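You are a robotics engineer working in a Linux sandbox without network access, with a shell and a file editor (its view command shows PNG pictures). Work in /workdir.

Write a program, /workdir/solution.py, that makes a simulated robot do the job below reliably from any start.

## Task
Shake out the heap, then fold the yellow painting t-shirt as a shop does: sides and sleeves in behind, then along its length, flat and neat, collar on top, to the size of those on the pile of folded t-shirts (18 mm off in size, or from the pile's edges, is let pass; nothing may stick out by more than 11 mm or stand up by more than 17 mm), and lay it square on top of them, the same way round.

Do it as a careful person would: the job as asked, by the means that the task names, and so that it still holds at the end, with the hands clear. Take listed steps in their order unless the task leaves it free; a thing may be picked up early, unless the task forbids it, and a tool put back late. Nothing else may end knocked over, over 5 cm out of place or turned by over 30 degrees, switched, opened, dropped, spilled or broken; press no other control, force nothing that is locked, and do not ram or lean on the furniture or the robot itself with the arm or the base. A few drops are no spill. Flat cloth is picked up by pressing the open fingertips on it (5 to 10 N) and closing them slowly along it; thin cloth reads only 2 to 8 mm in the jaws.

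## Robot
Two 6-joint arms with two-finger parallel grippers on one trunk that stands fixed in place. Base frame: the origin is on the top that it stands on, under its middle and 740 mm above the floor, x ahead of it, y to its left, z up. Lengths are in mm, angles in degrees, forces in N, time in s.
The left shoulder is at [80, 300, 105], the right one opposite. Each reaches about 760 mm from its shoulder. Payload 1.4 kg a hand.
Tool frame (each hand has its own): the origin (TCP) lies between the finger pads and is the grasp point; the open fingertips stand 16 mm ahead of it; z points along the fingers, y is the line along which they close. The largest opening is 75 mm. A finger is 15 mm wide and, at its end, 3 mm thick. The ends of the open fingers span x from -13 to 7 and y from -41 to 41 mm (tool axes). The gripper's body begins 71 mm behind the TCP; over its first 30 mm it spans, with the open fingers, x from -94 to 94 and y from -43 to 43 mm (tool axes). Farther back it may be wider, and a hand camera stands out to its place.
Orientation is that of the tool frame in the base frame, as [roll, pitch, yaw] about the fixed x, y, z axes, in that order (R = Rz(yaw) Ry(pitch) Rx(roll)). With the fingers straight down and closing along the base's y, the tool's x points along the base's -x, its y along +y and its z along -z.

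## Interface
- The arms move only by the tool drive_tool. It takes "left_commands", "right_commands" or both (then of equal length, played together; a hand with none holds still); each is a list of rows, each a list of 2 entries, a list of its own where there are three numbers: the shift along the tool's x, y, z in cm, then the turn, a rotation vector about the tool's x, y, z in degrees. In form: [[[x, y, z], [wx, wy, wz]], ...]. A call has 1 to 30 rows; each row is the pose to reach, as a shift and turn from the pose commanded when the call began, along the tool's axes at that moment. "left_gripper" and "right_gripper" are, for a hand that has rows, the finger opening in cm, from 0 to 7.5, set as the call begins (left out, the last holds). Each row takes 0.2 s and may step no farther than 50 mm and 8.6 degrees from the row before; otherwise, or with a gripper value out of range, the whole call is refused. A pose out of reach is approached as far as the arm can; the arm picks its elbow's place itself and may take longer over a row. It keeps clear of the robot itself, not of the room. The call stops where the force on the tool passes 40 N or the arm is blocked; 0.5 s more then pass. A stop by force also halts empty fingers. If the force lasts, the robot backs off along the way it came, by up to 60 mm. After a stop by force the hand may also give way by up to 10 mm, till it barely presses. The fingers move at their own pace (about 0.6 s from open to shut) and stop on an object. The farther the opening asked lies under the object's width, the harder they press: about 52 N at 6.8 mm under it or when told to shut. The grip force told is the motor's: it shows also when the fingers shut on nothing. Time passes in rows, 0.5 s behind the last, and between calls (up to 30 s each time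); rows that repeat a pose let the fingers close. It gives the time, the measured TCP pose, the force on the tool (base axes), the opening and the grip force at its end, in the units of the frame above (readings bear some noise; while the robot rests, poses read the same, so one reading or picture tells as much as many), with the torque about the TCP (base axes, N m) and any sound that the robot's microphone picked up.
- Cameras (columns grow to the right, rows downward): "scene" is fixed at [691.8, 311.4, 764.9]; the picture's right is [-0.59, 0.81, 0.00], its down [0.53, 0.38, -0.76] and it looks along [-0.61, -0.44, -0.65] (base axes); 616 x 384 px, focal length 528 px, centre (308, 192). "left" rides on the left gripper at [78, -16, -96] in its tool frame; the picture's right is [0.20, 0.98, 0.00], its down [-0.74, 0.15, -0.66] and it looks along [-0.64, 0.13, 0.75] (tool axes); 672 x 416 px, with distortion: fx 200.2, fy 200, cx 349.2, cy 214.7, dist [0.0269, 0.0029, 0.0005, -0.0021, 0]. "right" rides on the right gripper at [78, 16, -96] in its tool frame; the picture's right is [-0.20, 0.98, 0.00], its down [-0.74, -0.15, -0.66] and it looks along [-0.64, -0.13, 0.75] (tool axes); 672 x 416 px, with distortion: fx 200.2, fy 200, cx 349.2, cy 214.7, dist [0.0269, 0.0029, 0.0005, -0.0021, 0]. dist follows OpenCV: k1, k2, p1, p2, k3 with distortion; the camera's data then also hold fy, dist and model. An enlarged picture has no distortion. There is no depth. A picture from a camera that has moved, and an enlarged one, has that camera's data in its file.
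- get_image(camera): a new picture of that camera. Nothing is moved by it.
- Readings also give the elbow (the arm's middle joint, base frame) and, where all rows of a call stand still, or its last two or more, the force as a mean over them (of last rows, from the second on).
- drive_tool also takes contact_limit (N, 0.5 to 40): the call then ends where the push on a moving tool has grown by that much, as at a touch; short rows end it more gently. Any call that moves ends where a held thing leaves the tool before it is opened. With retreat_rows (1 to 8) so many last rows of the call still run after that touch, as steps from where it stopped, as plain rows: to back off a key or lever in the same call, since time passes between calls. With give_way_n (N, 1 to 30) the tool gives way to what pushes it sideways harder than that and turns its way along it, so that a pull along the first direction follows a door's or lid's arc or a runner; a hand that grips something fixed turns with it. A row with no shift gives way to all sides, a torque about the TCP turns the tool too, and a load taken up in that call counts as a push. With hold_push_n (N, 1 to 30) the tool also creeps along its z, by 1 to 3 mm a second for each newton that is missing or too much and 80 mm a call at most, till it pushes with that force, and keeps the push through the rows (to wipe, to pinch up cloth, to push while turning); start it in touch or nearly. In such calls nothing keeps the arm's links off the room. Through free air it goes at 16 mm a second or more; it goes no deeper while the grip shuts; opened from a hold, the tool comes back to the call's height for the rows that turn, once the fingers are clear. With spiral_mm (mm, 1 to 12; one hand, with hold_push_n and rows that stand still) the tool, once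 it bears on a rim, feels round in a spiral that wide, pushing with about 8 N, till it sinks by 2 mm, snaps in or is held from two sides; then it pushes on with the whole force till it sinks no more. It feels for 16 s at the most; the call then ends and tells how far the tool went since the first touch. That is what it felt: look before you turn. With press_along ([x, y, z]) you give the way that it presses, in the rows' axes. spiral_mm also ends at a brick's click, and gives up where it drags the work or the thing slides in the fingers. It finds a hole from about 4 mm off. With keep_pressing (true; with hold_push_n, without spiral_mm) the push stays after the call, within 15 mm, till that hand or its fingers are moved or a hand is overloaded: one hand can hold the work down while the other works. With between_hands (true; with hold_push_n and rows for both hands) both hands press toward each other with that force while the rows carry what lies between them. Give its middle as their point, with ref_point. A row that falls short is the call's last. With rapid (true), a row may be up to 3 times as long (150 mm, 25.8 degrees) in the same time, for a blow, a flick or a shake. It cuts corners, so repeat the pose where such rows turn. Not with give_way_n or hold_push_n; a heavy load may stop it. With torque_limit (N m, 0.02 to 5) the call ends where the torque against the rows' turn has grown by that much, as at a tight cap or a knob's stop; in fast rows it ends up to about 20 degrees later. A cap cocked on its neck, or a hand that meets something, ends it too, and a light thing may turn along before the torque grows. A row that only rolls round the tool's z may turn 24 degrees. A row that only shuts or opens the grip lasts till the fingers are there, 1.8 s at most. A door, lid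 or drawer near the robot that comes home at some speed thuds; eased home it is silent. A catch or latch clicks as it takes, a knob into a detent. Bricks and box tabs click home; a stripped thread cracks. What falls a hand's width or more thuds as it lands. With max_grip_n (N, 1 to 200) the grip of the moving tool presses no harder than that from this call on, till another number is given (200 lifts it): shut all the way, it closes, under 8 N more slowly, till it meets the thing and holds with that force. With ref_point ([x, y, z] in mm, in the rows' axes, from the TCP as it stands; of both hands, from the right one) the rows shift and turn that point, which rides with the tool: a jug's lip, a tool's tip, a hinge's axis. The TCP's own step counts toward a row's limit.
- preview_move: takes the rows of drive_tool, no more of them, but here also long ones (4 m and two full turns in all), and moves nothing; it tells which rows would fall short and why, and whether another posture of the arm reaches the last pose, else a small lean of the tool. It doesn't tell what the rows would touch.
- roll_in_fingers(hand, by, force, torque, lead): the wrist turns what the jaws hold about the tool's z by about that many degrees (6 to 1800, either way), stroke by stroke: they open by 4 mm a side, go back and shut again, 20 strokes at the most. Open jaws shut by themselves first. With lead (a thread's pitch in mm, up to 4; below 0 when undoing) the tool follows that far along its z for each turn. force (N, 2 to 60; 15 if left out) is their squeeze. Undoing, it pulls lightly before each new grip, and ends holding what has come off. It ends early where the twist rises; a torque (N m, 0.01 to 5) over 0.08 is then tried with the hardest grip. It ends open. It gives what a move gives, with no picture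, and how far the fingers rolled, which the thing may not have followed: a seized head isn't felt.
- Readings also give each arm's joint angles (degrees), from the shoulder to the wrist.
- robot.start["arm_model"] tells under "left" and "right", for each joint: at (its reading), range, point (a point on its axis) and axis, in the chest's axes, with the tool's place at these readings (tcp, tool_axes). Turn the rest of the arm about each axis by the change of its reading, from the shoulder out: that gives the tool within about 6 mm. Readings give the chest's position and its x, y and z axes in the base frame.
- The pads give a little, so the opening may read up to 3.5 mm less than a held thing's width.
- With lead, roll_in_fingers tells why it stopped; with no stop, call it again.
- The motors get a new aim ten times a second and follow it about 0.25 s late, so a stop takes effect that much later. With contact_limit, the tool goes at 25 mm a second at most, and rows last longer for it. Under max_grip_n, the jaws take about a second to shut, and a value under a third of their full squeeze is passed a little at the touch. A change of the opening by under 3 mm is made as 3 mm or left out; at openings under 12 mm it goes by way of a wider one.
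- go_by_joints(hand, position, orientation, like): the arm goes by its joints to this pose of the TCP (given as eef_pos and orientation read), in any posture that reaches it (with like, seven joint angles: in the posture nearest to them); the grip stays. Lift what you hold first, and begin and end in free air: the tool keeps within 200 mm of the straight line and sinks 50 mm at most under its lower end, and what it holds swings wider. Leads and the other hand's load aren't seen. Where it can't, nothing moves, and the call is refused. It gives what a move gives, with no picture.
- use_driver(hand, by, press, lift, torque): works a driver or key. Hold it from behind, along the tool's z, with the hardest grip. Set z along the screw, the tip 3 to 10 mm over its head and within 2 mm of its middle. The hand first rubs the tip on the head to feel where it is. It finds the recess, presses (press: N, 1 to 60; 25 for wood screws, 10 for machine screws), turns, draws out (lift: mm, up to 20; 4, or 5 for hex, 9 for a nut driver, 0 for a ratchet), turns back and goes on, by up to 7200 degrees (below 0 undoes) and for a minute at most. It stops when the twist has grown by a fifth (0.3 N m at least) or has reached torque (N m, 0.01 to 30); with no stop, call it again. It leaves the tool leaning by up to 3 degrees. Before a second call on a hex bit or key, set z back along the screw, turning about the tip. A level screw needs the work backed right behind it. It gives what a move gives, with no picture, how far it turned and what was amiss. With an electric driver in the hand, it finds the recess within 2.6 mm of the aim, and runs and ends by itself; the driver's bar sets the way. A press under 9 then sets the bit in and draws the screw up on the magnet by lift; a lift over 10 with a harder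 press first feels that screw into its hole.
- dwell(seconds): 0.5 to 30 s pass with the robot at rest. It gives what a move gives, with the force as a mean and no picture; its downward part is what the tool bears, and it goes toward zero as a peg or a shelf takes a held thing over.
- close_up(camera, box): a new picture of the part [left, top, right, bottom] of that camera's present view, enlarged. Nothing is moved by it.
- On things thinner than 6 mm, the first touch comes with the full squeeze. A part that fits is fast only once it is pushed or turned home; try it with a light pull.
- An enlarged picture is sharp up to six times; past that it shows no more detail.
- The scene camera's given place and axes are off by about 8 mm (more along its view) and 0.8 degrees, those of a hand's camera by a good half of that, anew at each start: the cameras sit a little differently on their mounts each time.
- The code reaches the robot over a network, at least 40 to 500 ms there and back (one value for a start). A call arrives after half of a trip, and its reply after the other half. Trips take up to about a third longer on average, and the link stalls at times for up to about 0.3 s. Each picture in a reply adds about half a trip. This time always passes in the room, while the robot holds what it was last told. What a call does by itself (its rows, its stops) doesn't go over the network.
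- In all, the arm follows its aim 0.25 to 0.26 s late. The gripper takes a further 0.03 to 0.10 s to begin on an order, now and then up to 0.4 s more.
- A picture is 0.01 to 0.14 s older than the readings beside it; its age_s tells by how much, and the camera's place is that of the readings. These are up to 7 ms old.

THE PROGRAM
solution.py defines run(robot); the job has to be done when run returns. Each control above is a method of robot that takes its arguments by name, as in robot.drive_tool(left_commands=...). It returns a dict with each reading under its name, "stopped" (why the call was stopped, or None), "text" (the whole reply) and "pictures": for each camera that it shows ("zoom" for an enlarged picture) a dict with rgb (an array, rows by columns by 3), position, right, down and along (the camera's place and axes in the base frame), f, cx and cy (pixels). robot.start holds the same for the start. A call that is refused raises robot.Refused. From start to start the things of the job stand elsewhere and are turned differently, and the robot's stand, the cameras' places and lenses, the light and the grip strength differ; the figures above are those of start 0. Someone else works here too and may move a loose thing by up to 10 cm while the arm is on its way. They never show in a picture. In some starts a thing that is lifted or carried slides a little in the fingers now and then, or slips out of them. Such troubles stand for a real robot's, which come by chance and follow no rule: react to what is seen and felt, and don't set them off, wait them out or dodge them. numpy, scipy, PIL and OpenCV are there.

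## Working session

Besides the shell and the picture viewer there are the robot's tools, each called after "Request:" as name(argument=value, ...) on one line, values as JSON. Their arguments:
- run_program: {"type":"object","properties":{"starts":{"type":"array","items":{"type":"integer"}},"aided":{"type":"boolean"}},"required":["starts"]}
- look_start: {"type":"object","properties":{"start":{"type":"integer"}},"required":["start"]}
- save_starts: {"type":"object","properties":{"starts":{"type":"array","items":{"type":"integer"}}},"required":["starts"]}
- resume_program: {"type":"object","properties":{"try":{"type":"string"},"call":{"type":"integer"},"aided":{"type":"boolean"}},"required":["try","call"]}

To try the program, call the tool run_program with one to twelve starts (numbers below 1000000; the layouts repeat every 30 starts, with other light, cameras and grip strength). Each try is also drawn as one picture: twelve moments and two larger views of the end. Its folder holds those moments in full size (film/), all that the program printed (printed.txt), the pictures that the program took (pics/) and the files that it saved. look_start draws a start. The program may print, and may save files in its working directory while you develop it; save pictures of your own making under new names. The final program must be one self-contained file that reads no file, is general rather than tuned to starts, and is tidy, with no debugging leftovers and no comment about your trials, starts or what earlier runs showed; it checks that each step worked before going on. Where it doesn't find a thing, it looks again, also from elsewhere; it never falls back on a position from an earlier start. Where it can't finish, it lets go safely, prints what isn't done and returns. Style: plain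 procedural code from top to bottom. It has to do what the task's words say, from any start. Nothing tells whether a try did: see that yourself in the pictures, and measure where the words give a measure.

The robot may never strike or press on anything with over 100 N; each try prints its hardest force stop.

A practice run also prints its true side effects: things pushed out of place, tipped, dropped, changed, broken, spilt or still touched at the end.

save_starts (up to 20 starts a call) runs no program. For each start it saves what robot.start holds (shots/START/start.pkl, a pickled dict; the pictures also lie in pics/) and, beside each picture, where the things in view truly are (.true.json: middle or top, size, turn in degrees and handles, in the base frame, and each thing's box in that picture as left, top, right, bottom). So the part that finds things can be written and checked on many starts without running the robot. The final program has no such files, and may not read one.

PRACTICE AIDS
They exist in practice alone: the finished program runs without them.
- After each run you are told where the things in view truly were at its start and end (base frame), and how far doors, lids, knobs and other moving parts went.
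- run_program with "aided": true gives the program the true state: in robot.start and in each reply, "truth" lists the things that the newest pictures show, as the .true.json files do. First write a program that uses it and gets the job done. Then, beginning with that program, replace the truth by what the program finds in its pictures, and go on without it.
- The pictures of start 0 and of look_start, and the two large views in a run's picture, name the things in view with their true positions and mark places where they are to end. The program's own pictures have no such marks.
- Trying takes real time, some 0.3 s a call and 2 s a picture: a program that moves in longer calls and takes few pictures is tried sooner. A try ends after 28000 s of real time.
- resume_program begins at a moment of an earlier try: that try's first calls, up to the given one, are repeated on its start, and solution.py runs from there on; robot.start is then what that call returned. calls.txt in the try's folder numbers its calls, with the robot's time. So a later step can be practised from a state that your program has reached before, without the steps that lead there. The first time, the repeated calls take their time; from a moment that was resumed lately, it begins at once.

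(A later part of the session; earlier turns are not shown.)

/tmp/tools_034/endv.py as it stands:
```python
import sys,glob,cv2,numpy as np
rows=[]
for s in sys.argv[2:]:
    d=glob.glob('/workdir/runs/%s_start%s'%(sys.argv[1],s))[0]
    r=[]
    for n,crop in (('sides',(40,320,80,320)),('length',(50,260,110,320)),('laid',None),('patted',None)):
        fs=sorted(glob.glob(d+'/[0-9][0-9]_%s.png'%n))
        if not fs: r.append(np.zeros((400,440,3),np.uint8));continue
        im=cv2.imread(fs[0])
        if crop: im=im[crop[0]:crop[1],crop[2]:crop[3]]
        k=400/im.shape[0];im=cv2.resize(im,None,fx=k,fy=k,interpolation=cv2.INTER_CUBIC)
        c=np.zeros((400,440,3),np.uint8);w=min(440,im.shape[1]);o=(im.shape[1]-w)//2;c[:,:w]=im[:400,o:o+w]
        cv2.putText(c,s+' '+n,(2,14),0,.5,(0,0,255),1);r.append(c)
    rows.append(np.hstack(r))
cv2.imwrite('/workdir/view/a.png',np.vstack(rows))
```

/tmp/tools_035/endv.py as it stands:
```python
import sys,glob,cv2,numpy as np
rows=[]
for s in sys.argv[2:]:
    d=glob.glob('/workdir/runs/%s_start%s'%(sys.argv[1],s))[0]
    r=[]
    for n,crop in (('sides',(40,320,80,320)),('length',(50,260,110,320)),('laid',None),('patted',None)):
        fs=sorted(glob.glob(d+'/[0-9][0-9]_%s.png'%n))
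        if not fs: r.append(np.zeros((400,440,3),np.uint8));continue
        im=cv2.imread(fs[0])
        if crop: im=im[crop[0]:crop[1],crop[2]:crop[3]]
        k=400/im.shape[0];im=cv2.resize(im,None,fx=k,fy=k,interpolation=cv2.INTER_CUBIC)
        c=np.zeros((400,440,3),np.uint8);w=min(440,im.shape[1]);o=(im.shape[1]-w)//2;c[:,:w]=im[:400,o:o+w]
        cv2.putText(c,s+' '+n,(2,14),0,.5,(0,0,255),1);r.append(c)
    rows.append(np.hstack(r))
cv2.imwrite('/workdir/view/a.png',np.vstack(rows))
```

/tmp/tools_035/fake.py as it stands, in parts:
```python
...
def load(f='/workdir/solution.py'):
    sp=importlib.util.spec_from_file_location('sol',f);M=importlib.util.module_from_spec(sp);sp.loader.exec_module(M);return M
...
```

```bash
cd /workdir; cat tools/dev.py; cat /tmp/lv4.py; python3 /tmp/lv4.py 037
```

```text
import time, pickle, os


def log(*a):
    with open("log.txt", "a") as f:
        print(*a, file=f)


def start_no():
    return int(os.getcwd().split("start")[-1].split("_")[0])


def dev_begin(robot):
    S.update(t0=time.time(), name="x")
    if "arm_model" not in robot.start:
        robot.start["arm_model"] = pickle.load(open("/workdir/shots/%d/start.pkl" % (start_no() % 30), "rb"))["arm_model"]


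def show(tag=""):
    r = S["last"]
    s = "%s t=%.1f/%.0f" % (tag, r["clock"], time.time() - S["t0"])
    for h in HANDS:
        p, R = pose(h)
        if np.abs(p - S.get("p" + h, 0)).max() > .8 or abs(r[h + "_opening"] - S.get("o" + h, 0)) > .8:
            s += " | %s %s e%s/%.0f tilt%.0f F%s o%.1f g%.0f" % (h[0], p.round().astype(int), (S["cmd"][h][0] - p).round().astype(int), np.degrees(np.linalg.norm(rotvec(S["cmd"][h][1].T @ R))), np.degrees(np.arccos(-R[2, 2])), np.round(r[h + "_ft_force"]).astype(int), r[h + "_opening"], r[h + "_finger_force"])
        S["p" + h], S["o" + h] = p, r[h + "_opening"]
    s += " c%.0f" % clearance({h: joints(h) for h in HANDS})
    log(s, "STOP " + str(r["stopped"]) if r["stopped"] else "")
    extra = [l for l in r["text"].splitlines() if not l.startswith(("stops so far", "left_", "right_", "left joints", "right joints", "clock", "chest", "truth"))]
    if extra:
        log("     NOTE", " ".join(extra)[:300])


def truth(name="yellow"):
    t = [x for x in S["last"].get("truth") or [] if name in x["name"]]
    return t[0] if t else None


def tr():
    t = truth()
    if t is not None:
        log("   T", np.int32(t["own_corners"]).tolist(), np.int32(t["neck"]).tolist(), t["lies_open"], t["top_z"])


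def keep(name, thing):
    S["n"] = S.get("n", 0) + 1
    pickle.dump(thing, open("%02d_%s.pkl" % (S["n"], name), "wb"))


def zoom_at(pic, box, z=15):
    h = pic["cam"]
    x, y = np.meshgrid(box[:2], box[2:])
    u, v = project(pic, np.c_[x.ravel(), y.ravel(), [z] * 4])
    rect = [int(max(u.min(), 0)), int(max(v.min(), 0)), int(min(u.max(), 672)), int(min(v.max(), 416))]
    return correct(h, prepare(h, S["robot"].close_up(camera=h, box=rect)["pictures"]["zoom"]), False)


def dev_look(pics, z):
    name = S["name"]
    rgb, mask = merge(pics, z)
    keep(name, (pics, S["last"].get("truth"), dict(S["held"])))
    if name in ("sides", "length") and hasattr(S["robot"], "__dict__") and not S.get("dry"):
        box = (50, 580, -190, 110) if name == "sides" else (180, 520, -200, 120)
        pickle.dump(([zoom_at(p, box) for p in pics], box, z, pics), open("%02d_st_%s.pkl" % (S["n"], name), "wb"))
    cv2.imwrite("%02d_%s.png" % (S["n"], name), rgb[20:350, 150:550, ::-1])
    log("VIEW", S["n"], name, "area %.2f" % (area(mask) / 175000), "t", S["last"]["clock"])
    tr()


def dev_pile(pics, box):
    t = truth("red")
    keep("pile", (pics, S["last"].get("truth"), box))
    log("PILE", box[0].round(), round(heading(box[1][1]), 1), 2 * box[2].round(1), "true", t and (t["centre"], t["yaw"] - 90))


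def dev_on_pile(pics, mask, errors):
    keep(S["name"], (pics, S["last"].get("truth"), S["pile"], S["pile_reach"]))
    c = S["pile"][0]
    rgb, free = plan_view(pics[0], 58)
    box = (c + (CORNERS[[0, 1, 3, 2]] * S["pile"][2]) @ S["pile"][1])
    cv2.polylines(rgb, [np.int32(np.round(to_cell(box)))], True, (0, 0, 255), 1)
    if area(mask) > 5000:
        cv2.polylines(rgb, [np.int32(to_cell(outline(mask)))], True, (255, 255, 255), 1)
        b = fit_box(mask)
        log("ONPILE", S["name"], np.int32(errors).tolist(), "size", np.int32(2 * b[2]), "off", np.int32(in_frame(b[0], S["pile"])), round(heading(b[1][1]) - heading(S["pile"][1][1]), 1), "out", standing_out(mask, b).round())
    cv2.imwrite("%02d_%s.png" % (S["n"], S["name"]), cv2.getRectSubPix(rgb[..., ::-1].copy(), (220, 181), tuple(map(float, to_cell(c)))))
    tr()
    t, r = truth(), truth("red")
    if t and r:
        log("   TC", np.int32(in_frame(np.array(t["corners"]), (np.array(r["centre"][:2]), axes_along(r["yaw"] - 90))).T).tolist(), "red", r["centre"], r["yaw"] - 90, "top", t["top_z"])


def snap(name, box):
    if not S.get("dry"):
        pics = [photo(h) for h in HANDS]
        S["k"] = S.get("k", 0) + 1
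        cv2.imwrite("snap%d_%s.jpg" % (S["k"], name), np.hstack([p["rgb"] for p in pics])[..., ::-1])
        pickle.dump((pics, S["last"].get("truth"), box, {h: fingertips(h) for h in HANDS}), open("snap%d_%s.pk" % (S["k"], name), "wb"))


def dev_side(whole, pic):
    keep("level", (whole, pic, S["last"].get("truth"), S["pile"]))
    cv2.imwrite("side%02d.jpg" % S["n"], pic["rgb"][..., ::-1])
import sys,glob,cv2,numpy as np,pickle
sys.path.insert(0,'/workdir/tools');import fake
M=fake.load();ims=[]
src=open('/workdir/solution.py').read()
i=src.index('def standing_up');j=src.index('def misfit_on_pile')
exec(src[i:j].replace('    return np.inf if','    S["dbg"]=(rgb,red,cloth,z[cloth].min()-np.percentile(z[red], 5))\n    return np.inf if'),M.__dict__)
for f in sorted(glob.glob('/workdir/runs/%s_*/*_level.pkl'%sys.argv[1])):
    whole,pic,truth,pile=pickle.load(open(f,'rb'))
    t=[x for x in truth or [] if 'yellow' in x['name']]
    M.S['pile']=pile
    a=M.standing_up(pic)
    rgb,red,cloth,low=M.S['dbg']
    print(f[14:30],t and t[0]['top_z'],'zoom',a,low)
    im=np.uint8(rgb[...,::-1]).copy();im[red&~(cv2.erode(np.uint8(red),M.disc(1))>0)]=(0,0,255);im[cloth&~(cv2.erode(np.uint8(cloth),M.disc(1))>0)]=255
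    im=cv2.resize(im,None,fx=1.5,fy=1.5);cv2.putText(im,f[23:30]+' %s %s'%(t and t[0]['top_z'],a),(5,20),0,.7,(0,0,255),2)
    ims.append(im)
ims+=[0*ims[0]]*(-len(ims)%3)
cv2.imwrite('/workdir/view/a.png',np.vstack([np.hstack(ims[i:i+3]) for i in range(0,len(ims),3)]))
037_start180/18_ 73.0 zoom 5.0 18.0
037_start181/19_ 77.0 zoom 10.0 8.0
037_start182/19_ 74.0 zoom 4.0 12.0
037_start184/21_ 76.0 zoom 6.0 15.0
037_start185/32_ 79.0 zoom 8.5 19.0
037_start187/21_ 78.0 zoom 6.0 18.0
037_start189/19_ 77.0 zoom 4.0 10.0
037_start189/36_ 78.0 zoom 5.0 9.0
037_start191/22_ 91.0 zoom 24.0 20.0
037_start194/18_ 72.0 zoom 6.0 17.0
037_start198/19_ 74.0 zoom 5.0 18.299999999999983
037_start198/37_ 80.0 zoom 8.0 20.0
037_start200/19_ 76.0 zoom 3.0 17.0
```

```bash
cd /workdir; for s in 180 181 182 184 185 187 189 191 194 198 200 202; do echo "== $s"; f=runs/037_start$s/log.txt; grep -E "ONPILE|TC |FIT|pushed|RESULT|NOTE|STOP|Traceback|placed|^draw| draw |PACKET|flap|ends" $f | cut -c1-230; done
```

```text
== 180
PACKET [363   9] 10 [192 236] [12.  5.] 600.0
   ends [200. 184.]
   flap 10.0
placed {'left': [3.0, 3.0], 'right': [-3.0, 3.0]} far 115
pushed 0
ONPILE laid [[3, 0], [2, 2], [-19, 1], [-4, -6]] size [199 245] off [-3  3] 4.0 out [8. 3.]
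   TC [[-105, 115], [109, 120], [79, -117], [-108, -100]] red [357.0, 412.0, 31.0] 7.0 top 86.0
draw [ 1 -1] 0 8
draw t=355.9/1908 | l [272 469  68] e[ 3  3 -1]/1 tilt5 F[-3 -4  0] o5.2 g45 c533 
pushed 0
ONPILE drawn [[5, -1], [-1, 0], [-12, 8], [-15, -1]] size [198 246] off [2 0] 1.6 out [9. 6.]
   TC [[-104, 109], [109, 119], [90, -122], [-96, -109]] red [357.0, 412.0, 31.0] 7.0 top 83.0
pushed 0
ONPILE patted [[4, 0], [2, 0], [-6, 8], [-9, 2]] size [205 251] off [ 1 -1] 0.4 out [5. 4.]
   TC [[-104, 111], [107, 123], [90, -124], [-96, -114]] red [357.0, 412.0, 31.0] 7.0 top 73.0
FIT edges [ 2. -1.  1.  7.] size [-10.   4.] out [5. 4.] up 5.0
RESULT 0.5512791434138917 434.1
== 181
     NOTE left hand out of reach, approached as far as the arm can: row 1 (row 1: the arm can't take that pose from this posture; short by 0.0 mm and 4.0 degrees)
PACKET [365 -30] -2 [208 228] [10.  5.] 524.0
   ends [221. 194.]
   flap 12.0
placed {'left': [2.0, 2.0], 'right': [-2.0, 3.0]} far 115
pushed 0
ONPILE laid [[17, -12], [18, -9], [-7, 0], [6, -8]] size [225 229] off [-5 -3] 2.4 out [10.  1.]
   TC [[-104, 104], [125, 95], [97, -115], [-91, -112]] red [322.0, 417.0, 31.0] 8.0 top 87.0
pushed 0
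ONPILE patted [[15, -10], [14, -4], [-5, 7], [0, -8]] size [221 237] off [-2 -4] 1.4 out [9. 5.]
   TC [[-104, 108], [124, 99], [95, -116], [-90, -113]] red [321.0, 417.0, 31.0] 8.0 top 77.0
FIT edges [10. 11. -6.  4.] size [ 6. -9.] out [9. 5.] up 10.0
RESULT 0.646892547615261 489.0
== 182
PACKET [368 -31] -3 [193 239] [10.  5.] 516.0
   ends [206. 184.]
   flap 0.0
placed {'left': [1.0, 5.0], 'right': [-2.0, 3.0]} far 115
pushed 0
ONPILE laid [[22, -10], [-11, -6], [-2, -7], [-15, -5]] size [203 231] off [12 -1] 4.4 out [9. 6.]
   TC [[-86, 109], [131, 100], [94, -104], [-94, -98]] red [346.0, 387.0, 31.0] -4.0 top 87.0
draw [-1  1] 0 17
draw t=360.1/1992 | l [413 294  68] e[ 3 -5 -1]/1 tilt2 F[1 2 2] o3.5 g50 c514 
draw [-1 -1] 0 6
draw t=368.0/2054 | l [267 306  67] e[ 1 -5  0]/1 tilt2 F[0 0 1] o5.4 g46 c513 
pushed 0
ONPILE drawn [[3, 0], [7, -3], [-16, -10], [-10, 2]] size [204 241] off [-2  1] 1.6 out [13.  9.]
   TC [[106, 117], [91, -101], [-88, -114], [-112, 99]] red [346.0, 387.0, 31.0] -4.0 top 81.0
pushed 0
ONPILE patted [[4, 0], [7, -1], [-10, -8], [-8, 5]] size [207 243] off [0 0] 0.3 out [11.  9.]
   TC [[105, 118], [94, -102], [-88, -111], [-110, 103]] red [346.0, 387.0, 31.0] -4.0 top 74.0
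FIT edges [0. 3. 0. 2.] size [-9. -3.] out [11.  9.] up 4.0
RESULT 0.804703071917086 446.5
pushed 0
ONPILE patted [[4, 0], [7, -1], [-10, -8], [-10, 5]] size [206 243] off [0 0] 0.3 out [12.  8.]
   TC [[105, 118], [94, -102], [-88, -111], [-110, 103]] red [346.0, 387.0, 31.0] -4.0 top 74.0
== 184
PACKET [367 -38] 2 [193 228] [9. 8.] 456.0
   ends [206. 182.]
   flap 10.0
placed {'left': [2.0, 1.0], 'right': [-2.0, 3.0]} far 115
pushed 0
ONPILE laid [[12, -22], [0, -13], [-12, -4], [-12, -11]] size [200 216] off [ 1 -4] 3.1 out [9. 2.]
   TC [[120, 88], [83, -109], [-93, -99], [-101, 104]] red [376.0, 357.0, 31.0] -9.0 top 89.0
draw [1 1] 1 9
draw t=385.6/2080 | l [480 401  69] e[ 5  1 -2]/1 tilt4 F[-4 -1  1] o3.6 g44 c537 
pushed 0
ONPILE drawn [[10, -20], [-1, -12], [-10, -7], [-15, -11]] size [197 215] off [ 2 -2] 2.2 out [8. 4.]
   TC [[116, 95], [94, -101], [-94, -97], [-101, 104]] red [376.0, 357.0, 31.0] -9.0 top 83.0
pushed 0
ONPILE patted [[8, -18], [0, -6], [-12, -1], [-12, -7]] size [199 226] off [ 1 -2] 2.6 out [8. 2.]
   TC [[111, 102], [90, -109], [-97, -97], [-100, 109]] red [376.0, 357.0, 31.0] -9.0 top 76.0
FIT edges [  3.  -4. -10.  -3.] size [-16. -21.] out [8. 2.] up 6.0
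RESULT 1.1497835540809151 459.2
pushed 0
ONPILE patted [[8, -19], [0, -6], [-12, -1], [-11, -7]] size [199 226] off [ 1 -2] 2.4 out [8. 3.]
   TC [[111, 102], [90, -109], [-97, -97], [-100, 109]] red [376.0, 357.0, 31.0] -9.0 top 76.0
== 185
PACKET [365   5] -4 [184 230] [12.  8.] 584.0
   ends [170. 194.]
   flap 10.0
     NOTE left hand out of reach, approached as far as the arm can: row 1 (row 1: the arm can't take that pose from this posture; short by 0.0 mm and 3.0 degrees)
PACKET [363  12] 5 [196 236] [4. 6.] 696.0
   ends [200. 198.]
   flap 4.0
placed {'left': [4.0, 5.0], 'right': [-2.0, 3.0]} far 110
pushed 0
ONPILE laid [[10, -10], [1, -16], [-2, 2], [-5, -30]] size [210 233] off [ 4 -6] -0.9 out [6. 3.]
   TC [[104, 117], [93, -112], [-104, -80], [-107, 83]] red [380.0, 424.0, 31.0] -1.0 top 88.0
pushed 0
ONPILE patted [[10, -7], [4, -12], [2, 3], [-3, -23]] size [215 236] off [ 3 -2] 1.5 out [5. 4.]
   TC [[-107, 88], [102, 118], [100, -108], [-103, -88]] red [380.0, 424.0, 31.0] -1.0 top 79.0
FIT edges [ 8.  2. -9. -3.] size [  0. -11.] out [5. 4.] up 8.5
RESULT 0.8378869771469597 751.6
== 187
PACKET [358   4] 7 [188 238] [12.  5.] 408.0
   ends [198. 183.]
   flap 6.0
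placed {'left': [4.0, 3.0], 'right': [-2.0, 2.0]} far 115
pushed 0
ONPILE laid [[6, -2], [-1, -8], [-9, -16], [-11, -19]] size [199 220] off [3 9] 2.6 out [9. 6.]
   TC [[106, 118], [93, -93], [-93, -85], [-104, 91]] red [367.0, 352.0, 31.0] -3.0 top 87.0
pushed 0
ONPILE patted [[7, 0], [-2, -6], [-9, 1], [-15, -13]] size [198 236] off [5 4] 1.9 out [11.  5.]
   TC [[104, 120], [91, -100], [-90, -95], [-104, 91]] red [367.0, 352.0, 31.0] -3.0 top 78.0
FIT edges [ 3. -6. -1. -2.] size [-17. -10.] out [11.  5.] up 6.0
RESULT 0.9560545965662866 561.2
pushed 0
ONPILE patted [[7, 0], [-1, -6], [-8, 1], [-15, -13]] size [198 236] off [5 4] 1.8 out [10.  5.]
   TC [[104, 120], [91, -100], [-90, -95], [-104, 91]] red [367.0, 352.0, 31.0] -3.0 top 78.0
== 189
     NOTE left hand out of reach, approached as far as the arm can: row 1 (row 1: the arm can't take that pose from this posture; short by 0.0 mm and 5.0 degrees)
PACKET [363  -8] 2 [203 234] [11.  8.] 624.0
   ends [216. 192.]
   flap 0.0
placed {'left': [3.0, 2.0], 'right': [-3.0, 2.0]} far 90
pushed 0
ONPILE laid [[8, -13], [5, -11], [-15, 0], [-3, -13]] size [210 225] off [-3  0] 4.6 out [9. 3.]
   TC [[-109, 91], [115, 100], [83, -113], [-100, -90]] red [368.0, 426.0, 31.0] 4.0 top 85.0
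pushed 0
ONPILE patted [[8, -8], [8, -9], [-10, 0], [-6, -13]] size [210 230] off [-1  0] 2.5 out [10.  5.]
   TC [[-111, 95], [114, 105], [83, -113], [-96, -94]] red [368.0, 426.0, 31.0] 4.0 top 77.0
FIT edges [ 4.  5. -8. -3.] size [ -7. -15.] out [10.  5.] up 4.0
RESULT 0.847307542422854 425.3
pushed 0
ONPILE patted [[8, -8], [8, -9], [-11, 0], [-6, -13]] size [209 231] off [-1  0] 2.3 out [10.  3.]
   TC [[-111, 95], [114, 105], [83, -113], [-96, -94]] red [368.0, 426.0, 31.0] 4.0 top 77.0
     NOTE left hand out of reach, approached as far as the arm can: row 1 (row 1: the arm can't take that pose from this posture; short by 0.0 mm and 3.0 degrees)
PACKET [368 -18] -1 [199 228] [6. 7.] 548.0
   ends [210. 192.]
   flap 4.0
placed {'left': [3.0, -0.0], 'right': [-2.0, 3.0]} far 95
pushed 0
ONPILE laid [[18, -9], [0, -1], [-10, 1], [-14, -16]] size [210 230] off [3 1] 3.4 out [10.  5.]
   TC [[-100, 109], [124, 98], [83, -117], [-96, -88]] red [368.0, 426.0, 31.0] 4.0 top 85.0
draw [-1  1] 0 9
draw t=754.7/3544 | l [452 339  70] e[ 1 -2 -3]/0 tilt4 F[-1  1  0] o2.0 g52 c519 
pushed 0
ONPILE drawn [[0, -9], [8, -4], [-19, -2], [-10, -17]] size [203 228] off [-4  0] 0.3 out [10.  6.]
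   TC [[-110, 109], [107, 108], [87, -107], [-94, -92]] red [368.0, 426.0, 31.0] 4.0 top 84.0
pushed 0
ONPILE patted [[4, -6], [5, 0], [-8, 3], [-16, -10]] size [207 239] off [ 1 -1] -1.7 out [8. 3.]
   TC [[-109, 110], [103, 111], [89, -116], [-91, -99]] red [368.0, 426.0, 31.0] 4.0 top 78.0
FIT edges [ 1.  0. -2.  0.] size [-10.  -7.] out [8. 3.] up 5.0
RESULT 0.5731276146567476 828.2
== 191
PACKET [364 -12] 4 [197 238] [4. 8.] 680.0
   ends [203. 197.]
   flap 48.0
placed {'left': [3.0, 2.0], 'right': [-2.0, 3.0]} far 115
pushed 0
ONPILE laid [[28, -7], [-15, -3], [-5, -7], [-18, -8]] size [199 230] off [15  2] 6.9 out [10.  8.]
   TC [[-71, 115], [130, 103], [90, -109], [-90, -81]] red [336.0, 338.0, 31.0] -2.0 top 102.0
draw [-1  1] 0 22
draw t=454.1/2431 | l [409 254  68] e[ 3 -5 -1]/1 tilt3 F[-2  2  0] o3.6 g57 c505 
draw [-1 -1] 0 6
draw t=467.4/2517 | l [263 260  67] e[ 2 -1  0]/1 tilt4 F[0 2 0] o3.4 g42 c495 
pushed 0
ONPILE drawn [[3, -3], [0, -4], [-12, 0], [-1, -5]] size [200 236] off [0 2] 3.0 out [7. 6.]
   TC [[-85, 114], [112, 113], [80, -113], [-92, -98]] red [337.0, 335.0, 31.0] -4.0 top 99.0
pushed 0
ONPILE patted [[8, -1], [2, 0], [-9, 2], [-2, -3]] size [206 241] off [1 1] 2.1 out [9. 3.]
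   TC [[-86, 116], [110, 117], [84, -118], [-94, -95]] red [337.0, 335.0, 31.0] -4.0 top 91.0
FIT edges [4. 1. 0. 1.] size [-9. -5.] out [9. 3.] up 24.0
RESULT 1.0909090909090908 549.8
pushed 0
ONPILE patted [[8, -1], [2, 0], [-8, 2], [-2, -3]] size [207 241] off [1 1] 2.1 out [9. 2.]
   TC [[-86, 116], [110, 117], [84, -118], [-94, -95]] red [337.0, 335.0, 31.0] -4.0 top 91.0
== 194
     NOTE left hand out of reach, approached as far as the arm can: row 1 (row 1: the arm can't take that pose from this posture; short by 0.0 mm and 3.0 degrees)
PACKET [368 -21] 2 [197 242] [7. 3.] 620.0
   ends [206. 193.]
   flap 2.0
placed {'left': [3.0, 4.0], 'right': [-2.0, 3.0]} far 115
pushed 0
ONPILE laid [[17, -2], [-7, 1], [-3, -4], [-21, -1]] size [203 237] off [10  2] 1.9 out [7. 7.]
   TC [[-91, 121], [122, 111], [111, -100], [-87, -111]] red [334.0, 414.0, 31.0] 3.0 top 83.0
draw [-1  1] 0 12
draw t=338.7/1769 | l [416 333  69] e[ 2 -4 -2]/1 tilt1 F[1 1 0] o3.8 g51 c518 
draw [-1 -1] 0 9
draw t=346.6/1825 | l [269 329  69] e[ 1 -1 -2]/0 tilt1 F[-2  1  0] o7.0 g44 c514 
pushed 0
ONPILE drawn [[4, -2], [2, 0], [-9, 0], [-7, 0]] size [207 240] off [0 0] 1.6 out [5. 7.]
   TC [[-102, 115], [104, 120], [95, -108], [-109, -109]] red [334.0, 414.0, 31.0] 3.0 top 82.0
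pushed 0
ONPILE patted [[6, 0], [2, 2], [-4, 6], [0, 3]] size [213 249] off [0 0] 2.1 out [3. 4.]
   TC [[-102, 118], [103, 123], [100, -108], [-110, -112]] red [334.0, 414.0, 31.0] 3.0 top 72.0
FIT edges [4. 2. 2. 6.] size [-3.  3.] out [3. 4.] up 6.0
RESULT 0.3258848711223276 419.4
== 198
PACKET [371 -21] -1 [199 229] [7. 6.] 600.0
   ends [211. 188.]
   flap 6.0
placed {'left': [3.0, 6.0], 'right': [-1.0, 3.0]} far 115
pushed 0
ONPILE laid [[21, -10], [-7, -8], [-9, -7], [-14, -14]] size [203 221] off [8 2] 5.3 out [9. 6.]
   TC [[129, 105], [86, -112], [-88, -94], [-94, 106]] red [343.0, 411.0, 31.0] -7.0 top 82.0
draw [-1  1] 0 15
draw t=337.9/1781 | l [405 313  67] e[ 3 -4 -1]/1 tilt3 F[3 1 2] o2.5 g48 c515 
pushed 1.0
ONPILE drawn [[3, 0], [5, -6], [-15, -16], [-12, -14]] size [200 223] off [0 7] 0.5 out [10.  6.]
   TC [[118, 115], [87, -110], [-88, -95], [-90, 109]] red [345.0, 406.0, 31.0] -10.0 top 81.0
draw [ 1 -1] 1 8
draw t=350.5/1847 | l [260 470  69] e[-3  1 -1]/1 tilt5 F[2 1 1] o2.8 g57 c535 
pushed 1.0
ONPILE drawn [[7, -7], [4, -9], [-9, -2], [-12, -12]] size [204 228] off [2 0] 0.7 out [10.  4.]
   TC [[121, 107], [80, -119], [-90, -95], [-100, 98]] red [345.0, 406.0, 31.0] -10.0 top 83.0
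pushed 1.0
ONPILE patted [[8, -3], [4, -4], [-9, 0], [-14, 0]] size [203 237] off [ 2 -2] 0.4 out [11.  3.]
   TC [[121, 110], [90, -122], [-92, -105], [-98, 107]] red [345.0, 406.0, 31.0] -10.0 top 74.0
FIT edges [ 4. -0. -4.  1.] size [-12.  -9.] out [11.  3.] up 5.0
RESULT 0.8037919274787018 423.1
pushed 0
ONPILE patted [[8, -3], [3, -4], [-7, 0], [-14, 0]] size [203 237] off [ 3 -1] 0.3 out [10.  4.]
   TC [[121, 110], [90, -122], [-92, -105], [-98, 107]] red [345.0, 406.0, 31.0] -10.0 top 74.0
     NOTE right hand out of reach, approached as far as the arm can: row 1 (row 1: the arm can't take that pose from this posture; short by 0.0 mm and 3.0 degrees)
PACKET [365  -2] -1 [198 233] [5. 4.] 564.0
   ends [205. 188.]
   flap 2.0
scoop t=712.7/3396 | l [334  79  25] e[-1 -9  0]/1 tilt53 F[-1  0  0] o42.5 g0 | r [330 -78  39] e[ 0  7 -2]/0 tilt57 F[-1  0  0] o40.6 g0 c114 STOP stopped in row 7 (left hand): the force on the tool passed its limit at 40 N (the
     NOTE stopped in row 7 (left hand): the force on the tool passed its limit at 40 N (the readings are from after the stop); the commanded pose is now the measured one
placed {'left': [4.0, 7.0], 'right': [-1.0, 3.0]} far 115
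pushed 0
ONPILE laid [[13, -9], [-11, -2], [-8, -3], [-14, -15]] size [198 226] off [7 2] 5.5 out [10.  4.]
   TC [[120, 109], [87, -111], [-91, -90], [-94, 101]] red [345.0, 406.0, 31.0] -10.0 top 86.0
draw [-1  1] 0 13
draw t=749.0/3584 | l [405 314  67] e[ 1 -5 -1]/1 tilt3 F[0 2 1] o1.9 g54 c515 
pushed 0
ONPILE drawn [[7, -8], [-9, -4], [-12, -4], [-11, -16]] size [197 226] off [4 3] 4.9 out [7. 4.]
   TC [[113, 112], [88, -110], [-92, -88], [-92, 105]] red [345.0, 406.0, 31.0] -10.0 top 86.0
draw [-1  1] 0 9
draw t=762.6/3621 | l [405 315  68] e[ 1 -5 -1]/1 tilt3 F[0 1 0] o2.2 g57 c515 
pushed 0
ONPILE drawn [[0, -2], [-4, -2], [-15, -7], [-9, -16]] size [195 226] off [0 5] 3.0 out [5. 6.]
   TC [[107, 115], [88, -109], [-93, -87], [-94, 104]] red [346.0, 404.0, 31.0] -11.0 top 86.0
pushed 0
ONPILE patted [[1, -2], [-3, -3], [-10, -2], [-9, -8]] size [199 236] off [0 2] 2.1 out [3. 2.]
   TC [[107, 115], [95, -110], [-95, -95], [-94, 105]] red [346.0, 404.0, 31.0] -11.0 top 80.0
FIT edges [-1. -5. -3. -4.] size [-16. -10.] out [3. 2.] up 8.0
RESULT 0.8812310637925881 835.6
== 200
PACKET [363 -43] 8 [194 233] [7. 6.] 448.0
   ends [181. 199.]
   flap 4.0
placed {'left': [2.0, 1.0], 'right': [-1.0, 3.0]} far 115
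pushed 0
ONPILE laid [[2, 0], [3, -11], [-5, -10], [-5, -11]] size [198 228] off [5 5] 6.9 out [23. 12.]
   TC [[99, 125], [101, -99], [-92, -101], [-112, 99]] red [377.0, 330.0, 31.0] -4.0 top 83.0
pushed 0
ONPILE patted [[4, 2], [2, -4], [-3, -5], [-9, -7]] size [195 240] off [7 2] 6.5 out [25.  9.]
   TC [[98, 126], [104, -105], [-94, -102], [-112, 101]] red [377.0, 330.0, 31.0] -4.0 top 76.0
FIT edges [ 2. -1.  0. -6.] size [-20.  -6.] out [25.  9.] up 3.0
RESULT 1.8194854986773867 430.4
pushed 0
ONPILE patted [[4, 1], [3, -7], [-3, -7], [-8, -8]] size [197 238] off [7 2] 6.5 out [25. 10.]
   TC [[98, 126], [104, -105], [-94, -102], [-112, 101]] red [377.0, 330.0, 31.0] -4.0 top 76.0
== 202
PACKET [366 -40] -6 [197 235] [16.  7.] 620.0
   ends [226. 177.]
   flap 10.0
     NOTE left hand out of reach, approached as far as the arm can: row 1 (row 1: the arm can't take that pose from this posture; short by 0.0 mm and 3.0 degrees)
```

```bash
cd /workdir; python3 - <<'E'
import pickle,glob
for f in sorted(glob.glob('runs/037_start194/*_patted.pkl')):
    pics,truth,pile,reach=pickle.load(open(f,'rb'))
    for t in truth: print(t)
E
cat /tmp/pk.py; diff /tmp/tools_034/lib7.py tools/lib7.py | grep -E "top, reach|fold_sleeves\(mask"; python3 tools/endv.py 037 180 181 182 184 185 187 189 191 194 198 200
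```

```text
{'name': 'yellow painting t-shirt', 'centre': [344.0, 415.0, 53.0], 'corners': [[458.0, 318.0, 44.0], [452.0, 524.0, 50.0], [220.0, 509.0, 55.0], [227.0, 298.0, 52.0]], 'top_z': 72.0, 'own_corners': [[267.0, 386.0, 51.0], [289.0, 415.0, 51.0], [309.0, 490.0, 50.0], [286.0, 380.0, 53.0]], 'lies_open': 0.3, 'neck': [214.0, 397.0, 42.0]}
{'name': 'folded red t-shirt', 'centre': [334.0, 414.0, 31.0], 'size': [215.0, 244.0, 21.0], 'yaw': 93.0, 'tilt': 0, 'foot_top_z': [21.0, 41.0]}
{'name': 'folded blue t-shirt', 'centre': [325.0, 408.0, 10.0], 'size': [215.0, 244.0, 21.0], 'yaw': 90.0, 'tilt': 0, 'foot_top_z': [-2.0, 22.0]}
import sys,glob,cv2,numpy as np,pickle
sys.path.insert(0,'/workdir/tools');import fake
M=fake.load();ims=[]
for f in sorted(sum([glob.glob('/workdir/runs/%s_*/*_st_length.pkl'%r) for r in sys.argv[1].split(',')],[])):
    zs,bx,z,pics=pickle.load(open(f,'rb'))
    rgb,mask=M.merge(pics,15);c,ax,hf=M.fit_box(mask)
    u,v=np.meshgrid(np.arange(140,-140,-.7),np.arange(150,-150,-.7))
    P=np.concatenate([c+u[...,None]*ax[0]+v[...,None]*ax[1],15+0*u[...,None]],-1)
    a=[cv2.remap(p['rgb'],*M.project(p,P),cv2.INTER_LINEAR) for p in zs]
    im=np.where((u>0)[...,None],a[0],a[1])[...,::-1].copy()
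    cv2.putText(im,f[14:17]+' '+f[23:29]+' %d %d'%tuple(2*hf),(5,20),0,.6,(0,0,255),2);ims.append(im)
ims=ims[int(sys.argv[2]):int(sys.argv[3])];print(len(ims))
ims+=[0*ims[0]]*(-len(ims)%5)
cv2.imwrite('/workdir/view/a.png',np.vstack([np.hstack(ims[i:i+5]) for i in range(0,len(ims),5)]))
<     top, reach, end = wanted - 12, 585, 285
>     top, reach, end = wanted - 10, 585, 285
<     mask = fold_sleeves(mask, frame, half[0] - 4)
>     mask = fold_sleeves(mask, frame, half[0] - 5)
```

View /workdir/view/a.png

```text
read_image /workdir/view/a.png failed: ret.returncode=1, ret.stderr=b'convert: the picture is 1760x4400 pixels; each side may be at most 4096\n'
```

```bash
cd /workdir; cat tools/endv.py; python3 tools/endv.py 037 180 181 182 184 187 200; python3 -c "
import cv2
a=cv2.imread('view/a.png');print(a.shape)"
```

```text
import sys,glob,cv2,numpy as np
rows=[]
for s in sys.argv[2:]:
    d=glob.glob('/workdir/runs/%s_start%s'%(sys.argv[1],s))[0]
    r=[]
    for n,crop in (('sides',(40,320,80,320)),('length',(50,260,110,320)),('laid',None),('patted',None)):
        fs=sorted(glob.glob(d+'/[0-9][0-9]_%s.png'%n))
        if not fs: r.append(np.zeros((400,440,3),np.uint8));continue
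        im=cv2.imread(fs[0])
        if crop: im=im[crop[0]:crop[1],crop[2]:crop[3]]
        k=400/im.shape[0];im=cv2.resize(im,None,fx=k,fy=k,interpolation=cv2.INTER_CUBIC)
        c=np.zeros((400,440,3),np.uint8);w=min(440,im.shape[1]);o=(im.shape[1]-w)//2;c[:,:w]=im[:400,o:o+w]
        cv2.putText(c,s+' '+n,(2,14),0,.5,(0,0,255),1);r.append(c)
    rows.append(np.hstack(r))
cv2.imwrite('/workdir/view/a.png',np.vstack(rows))
(2400, 1760, 3)
```

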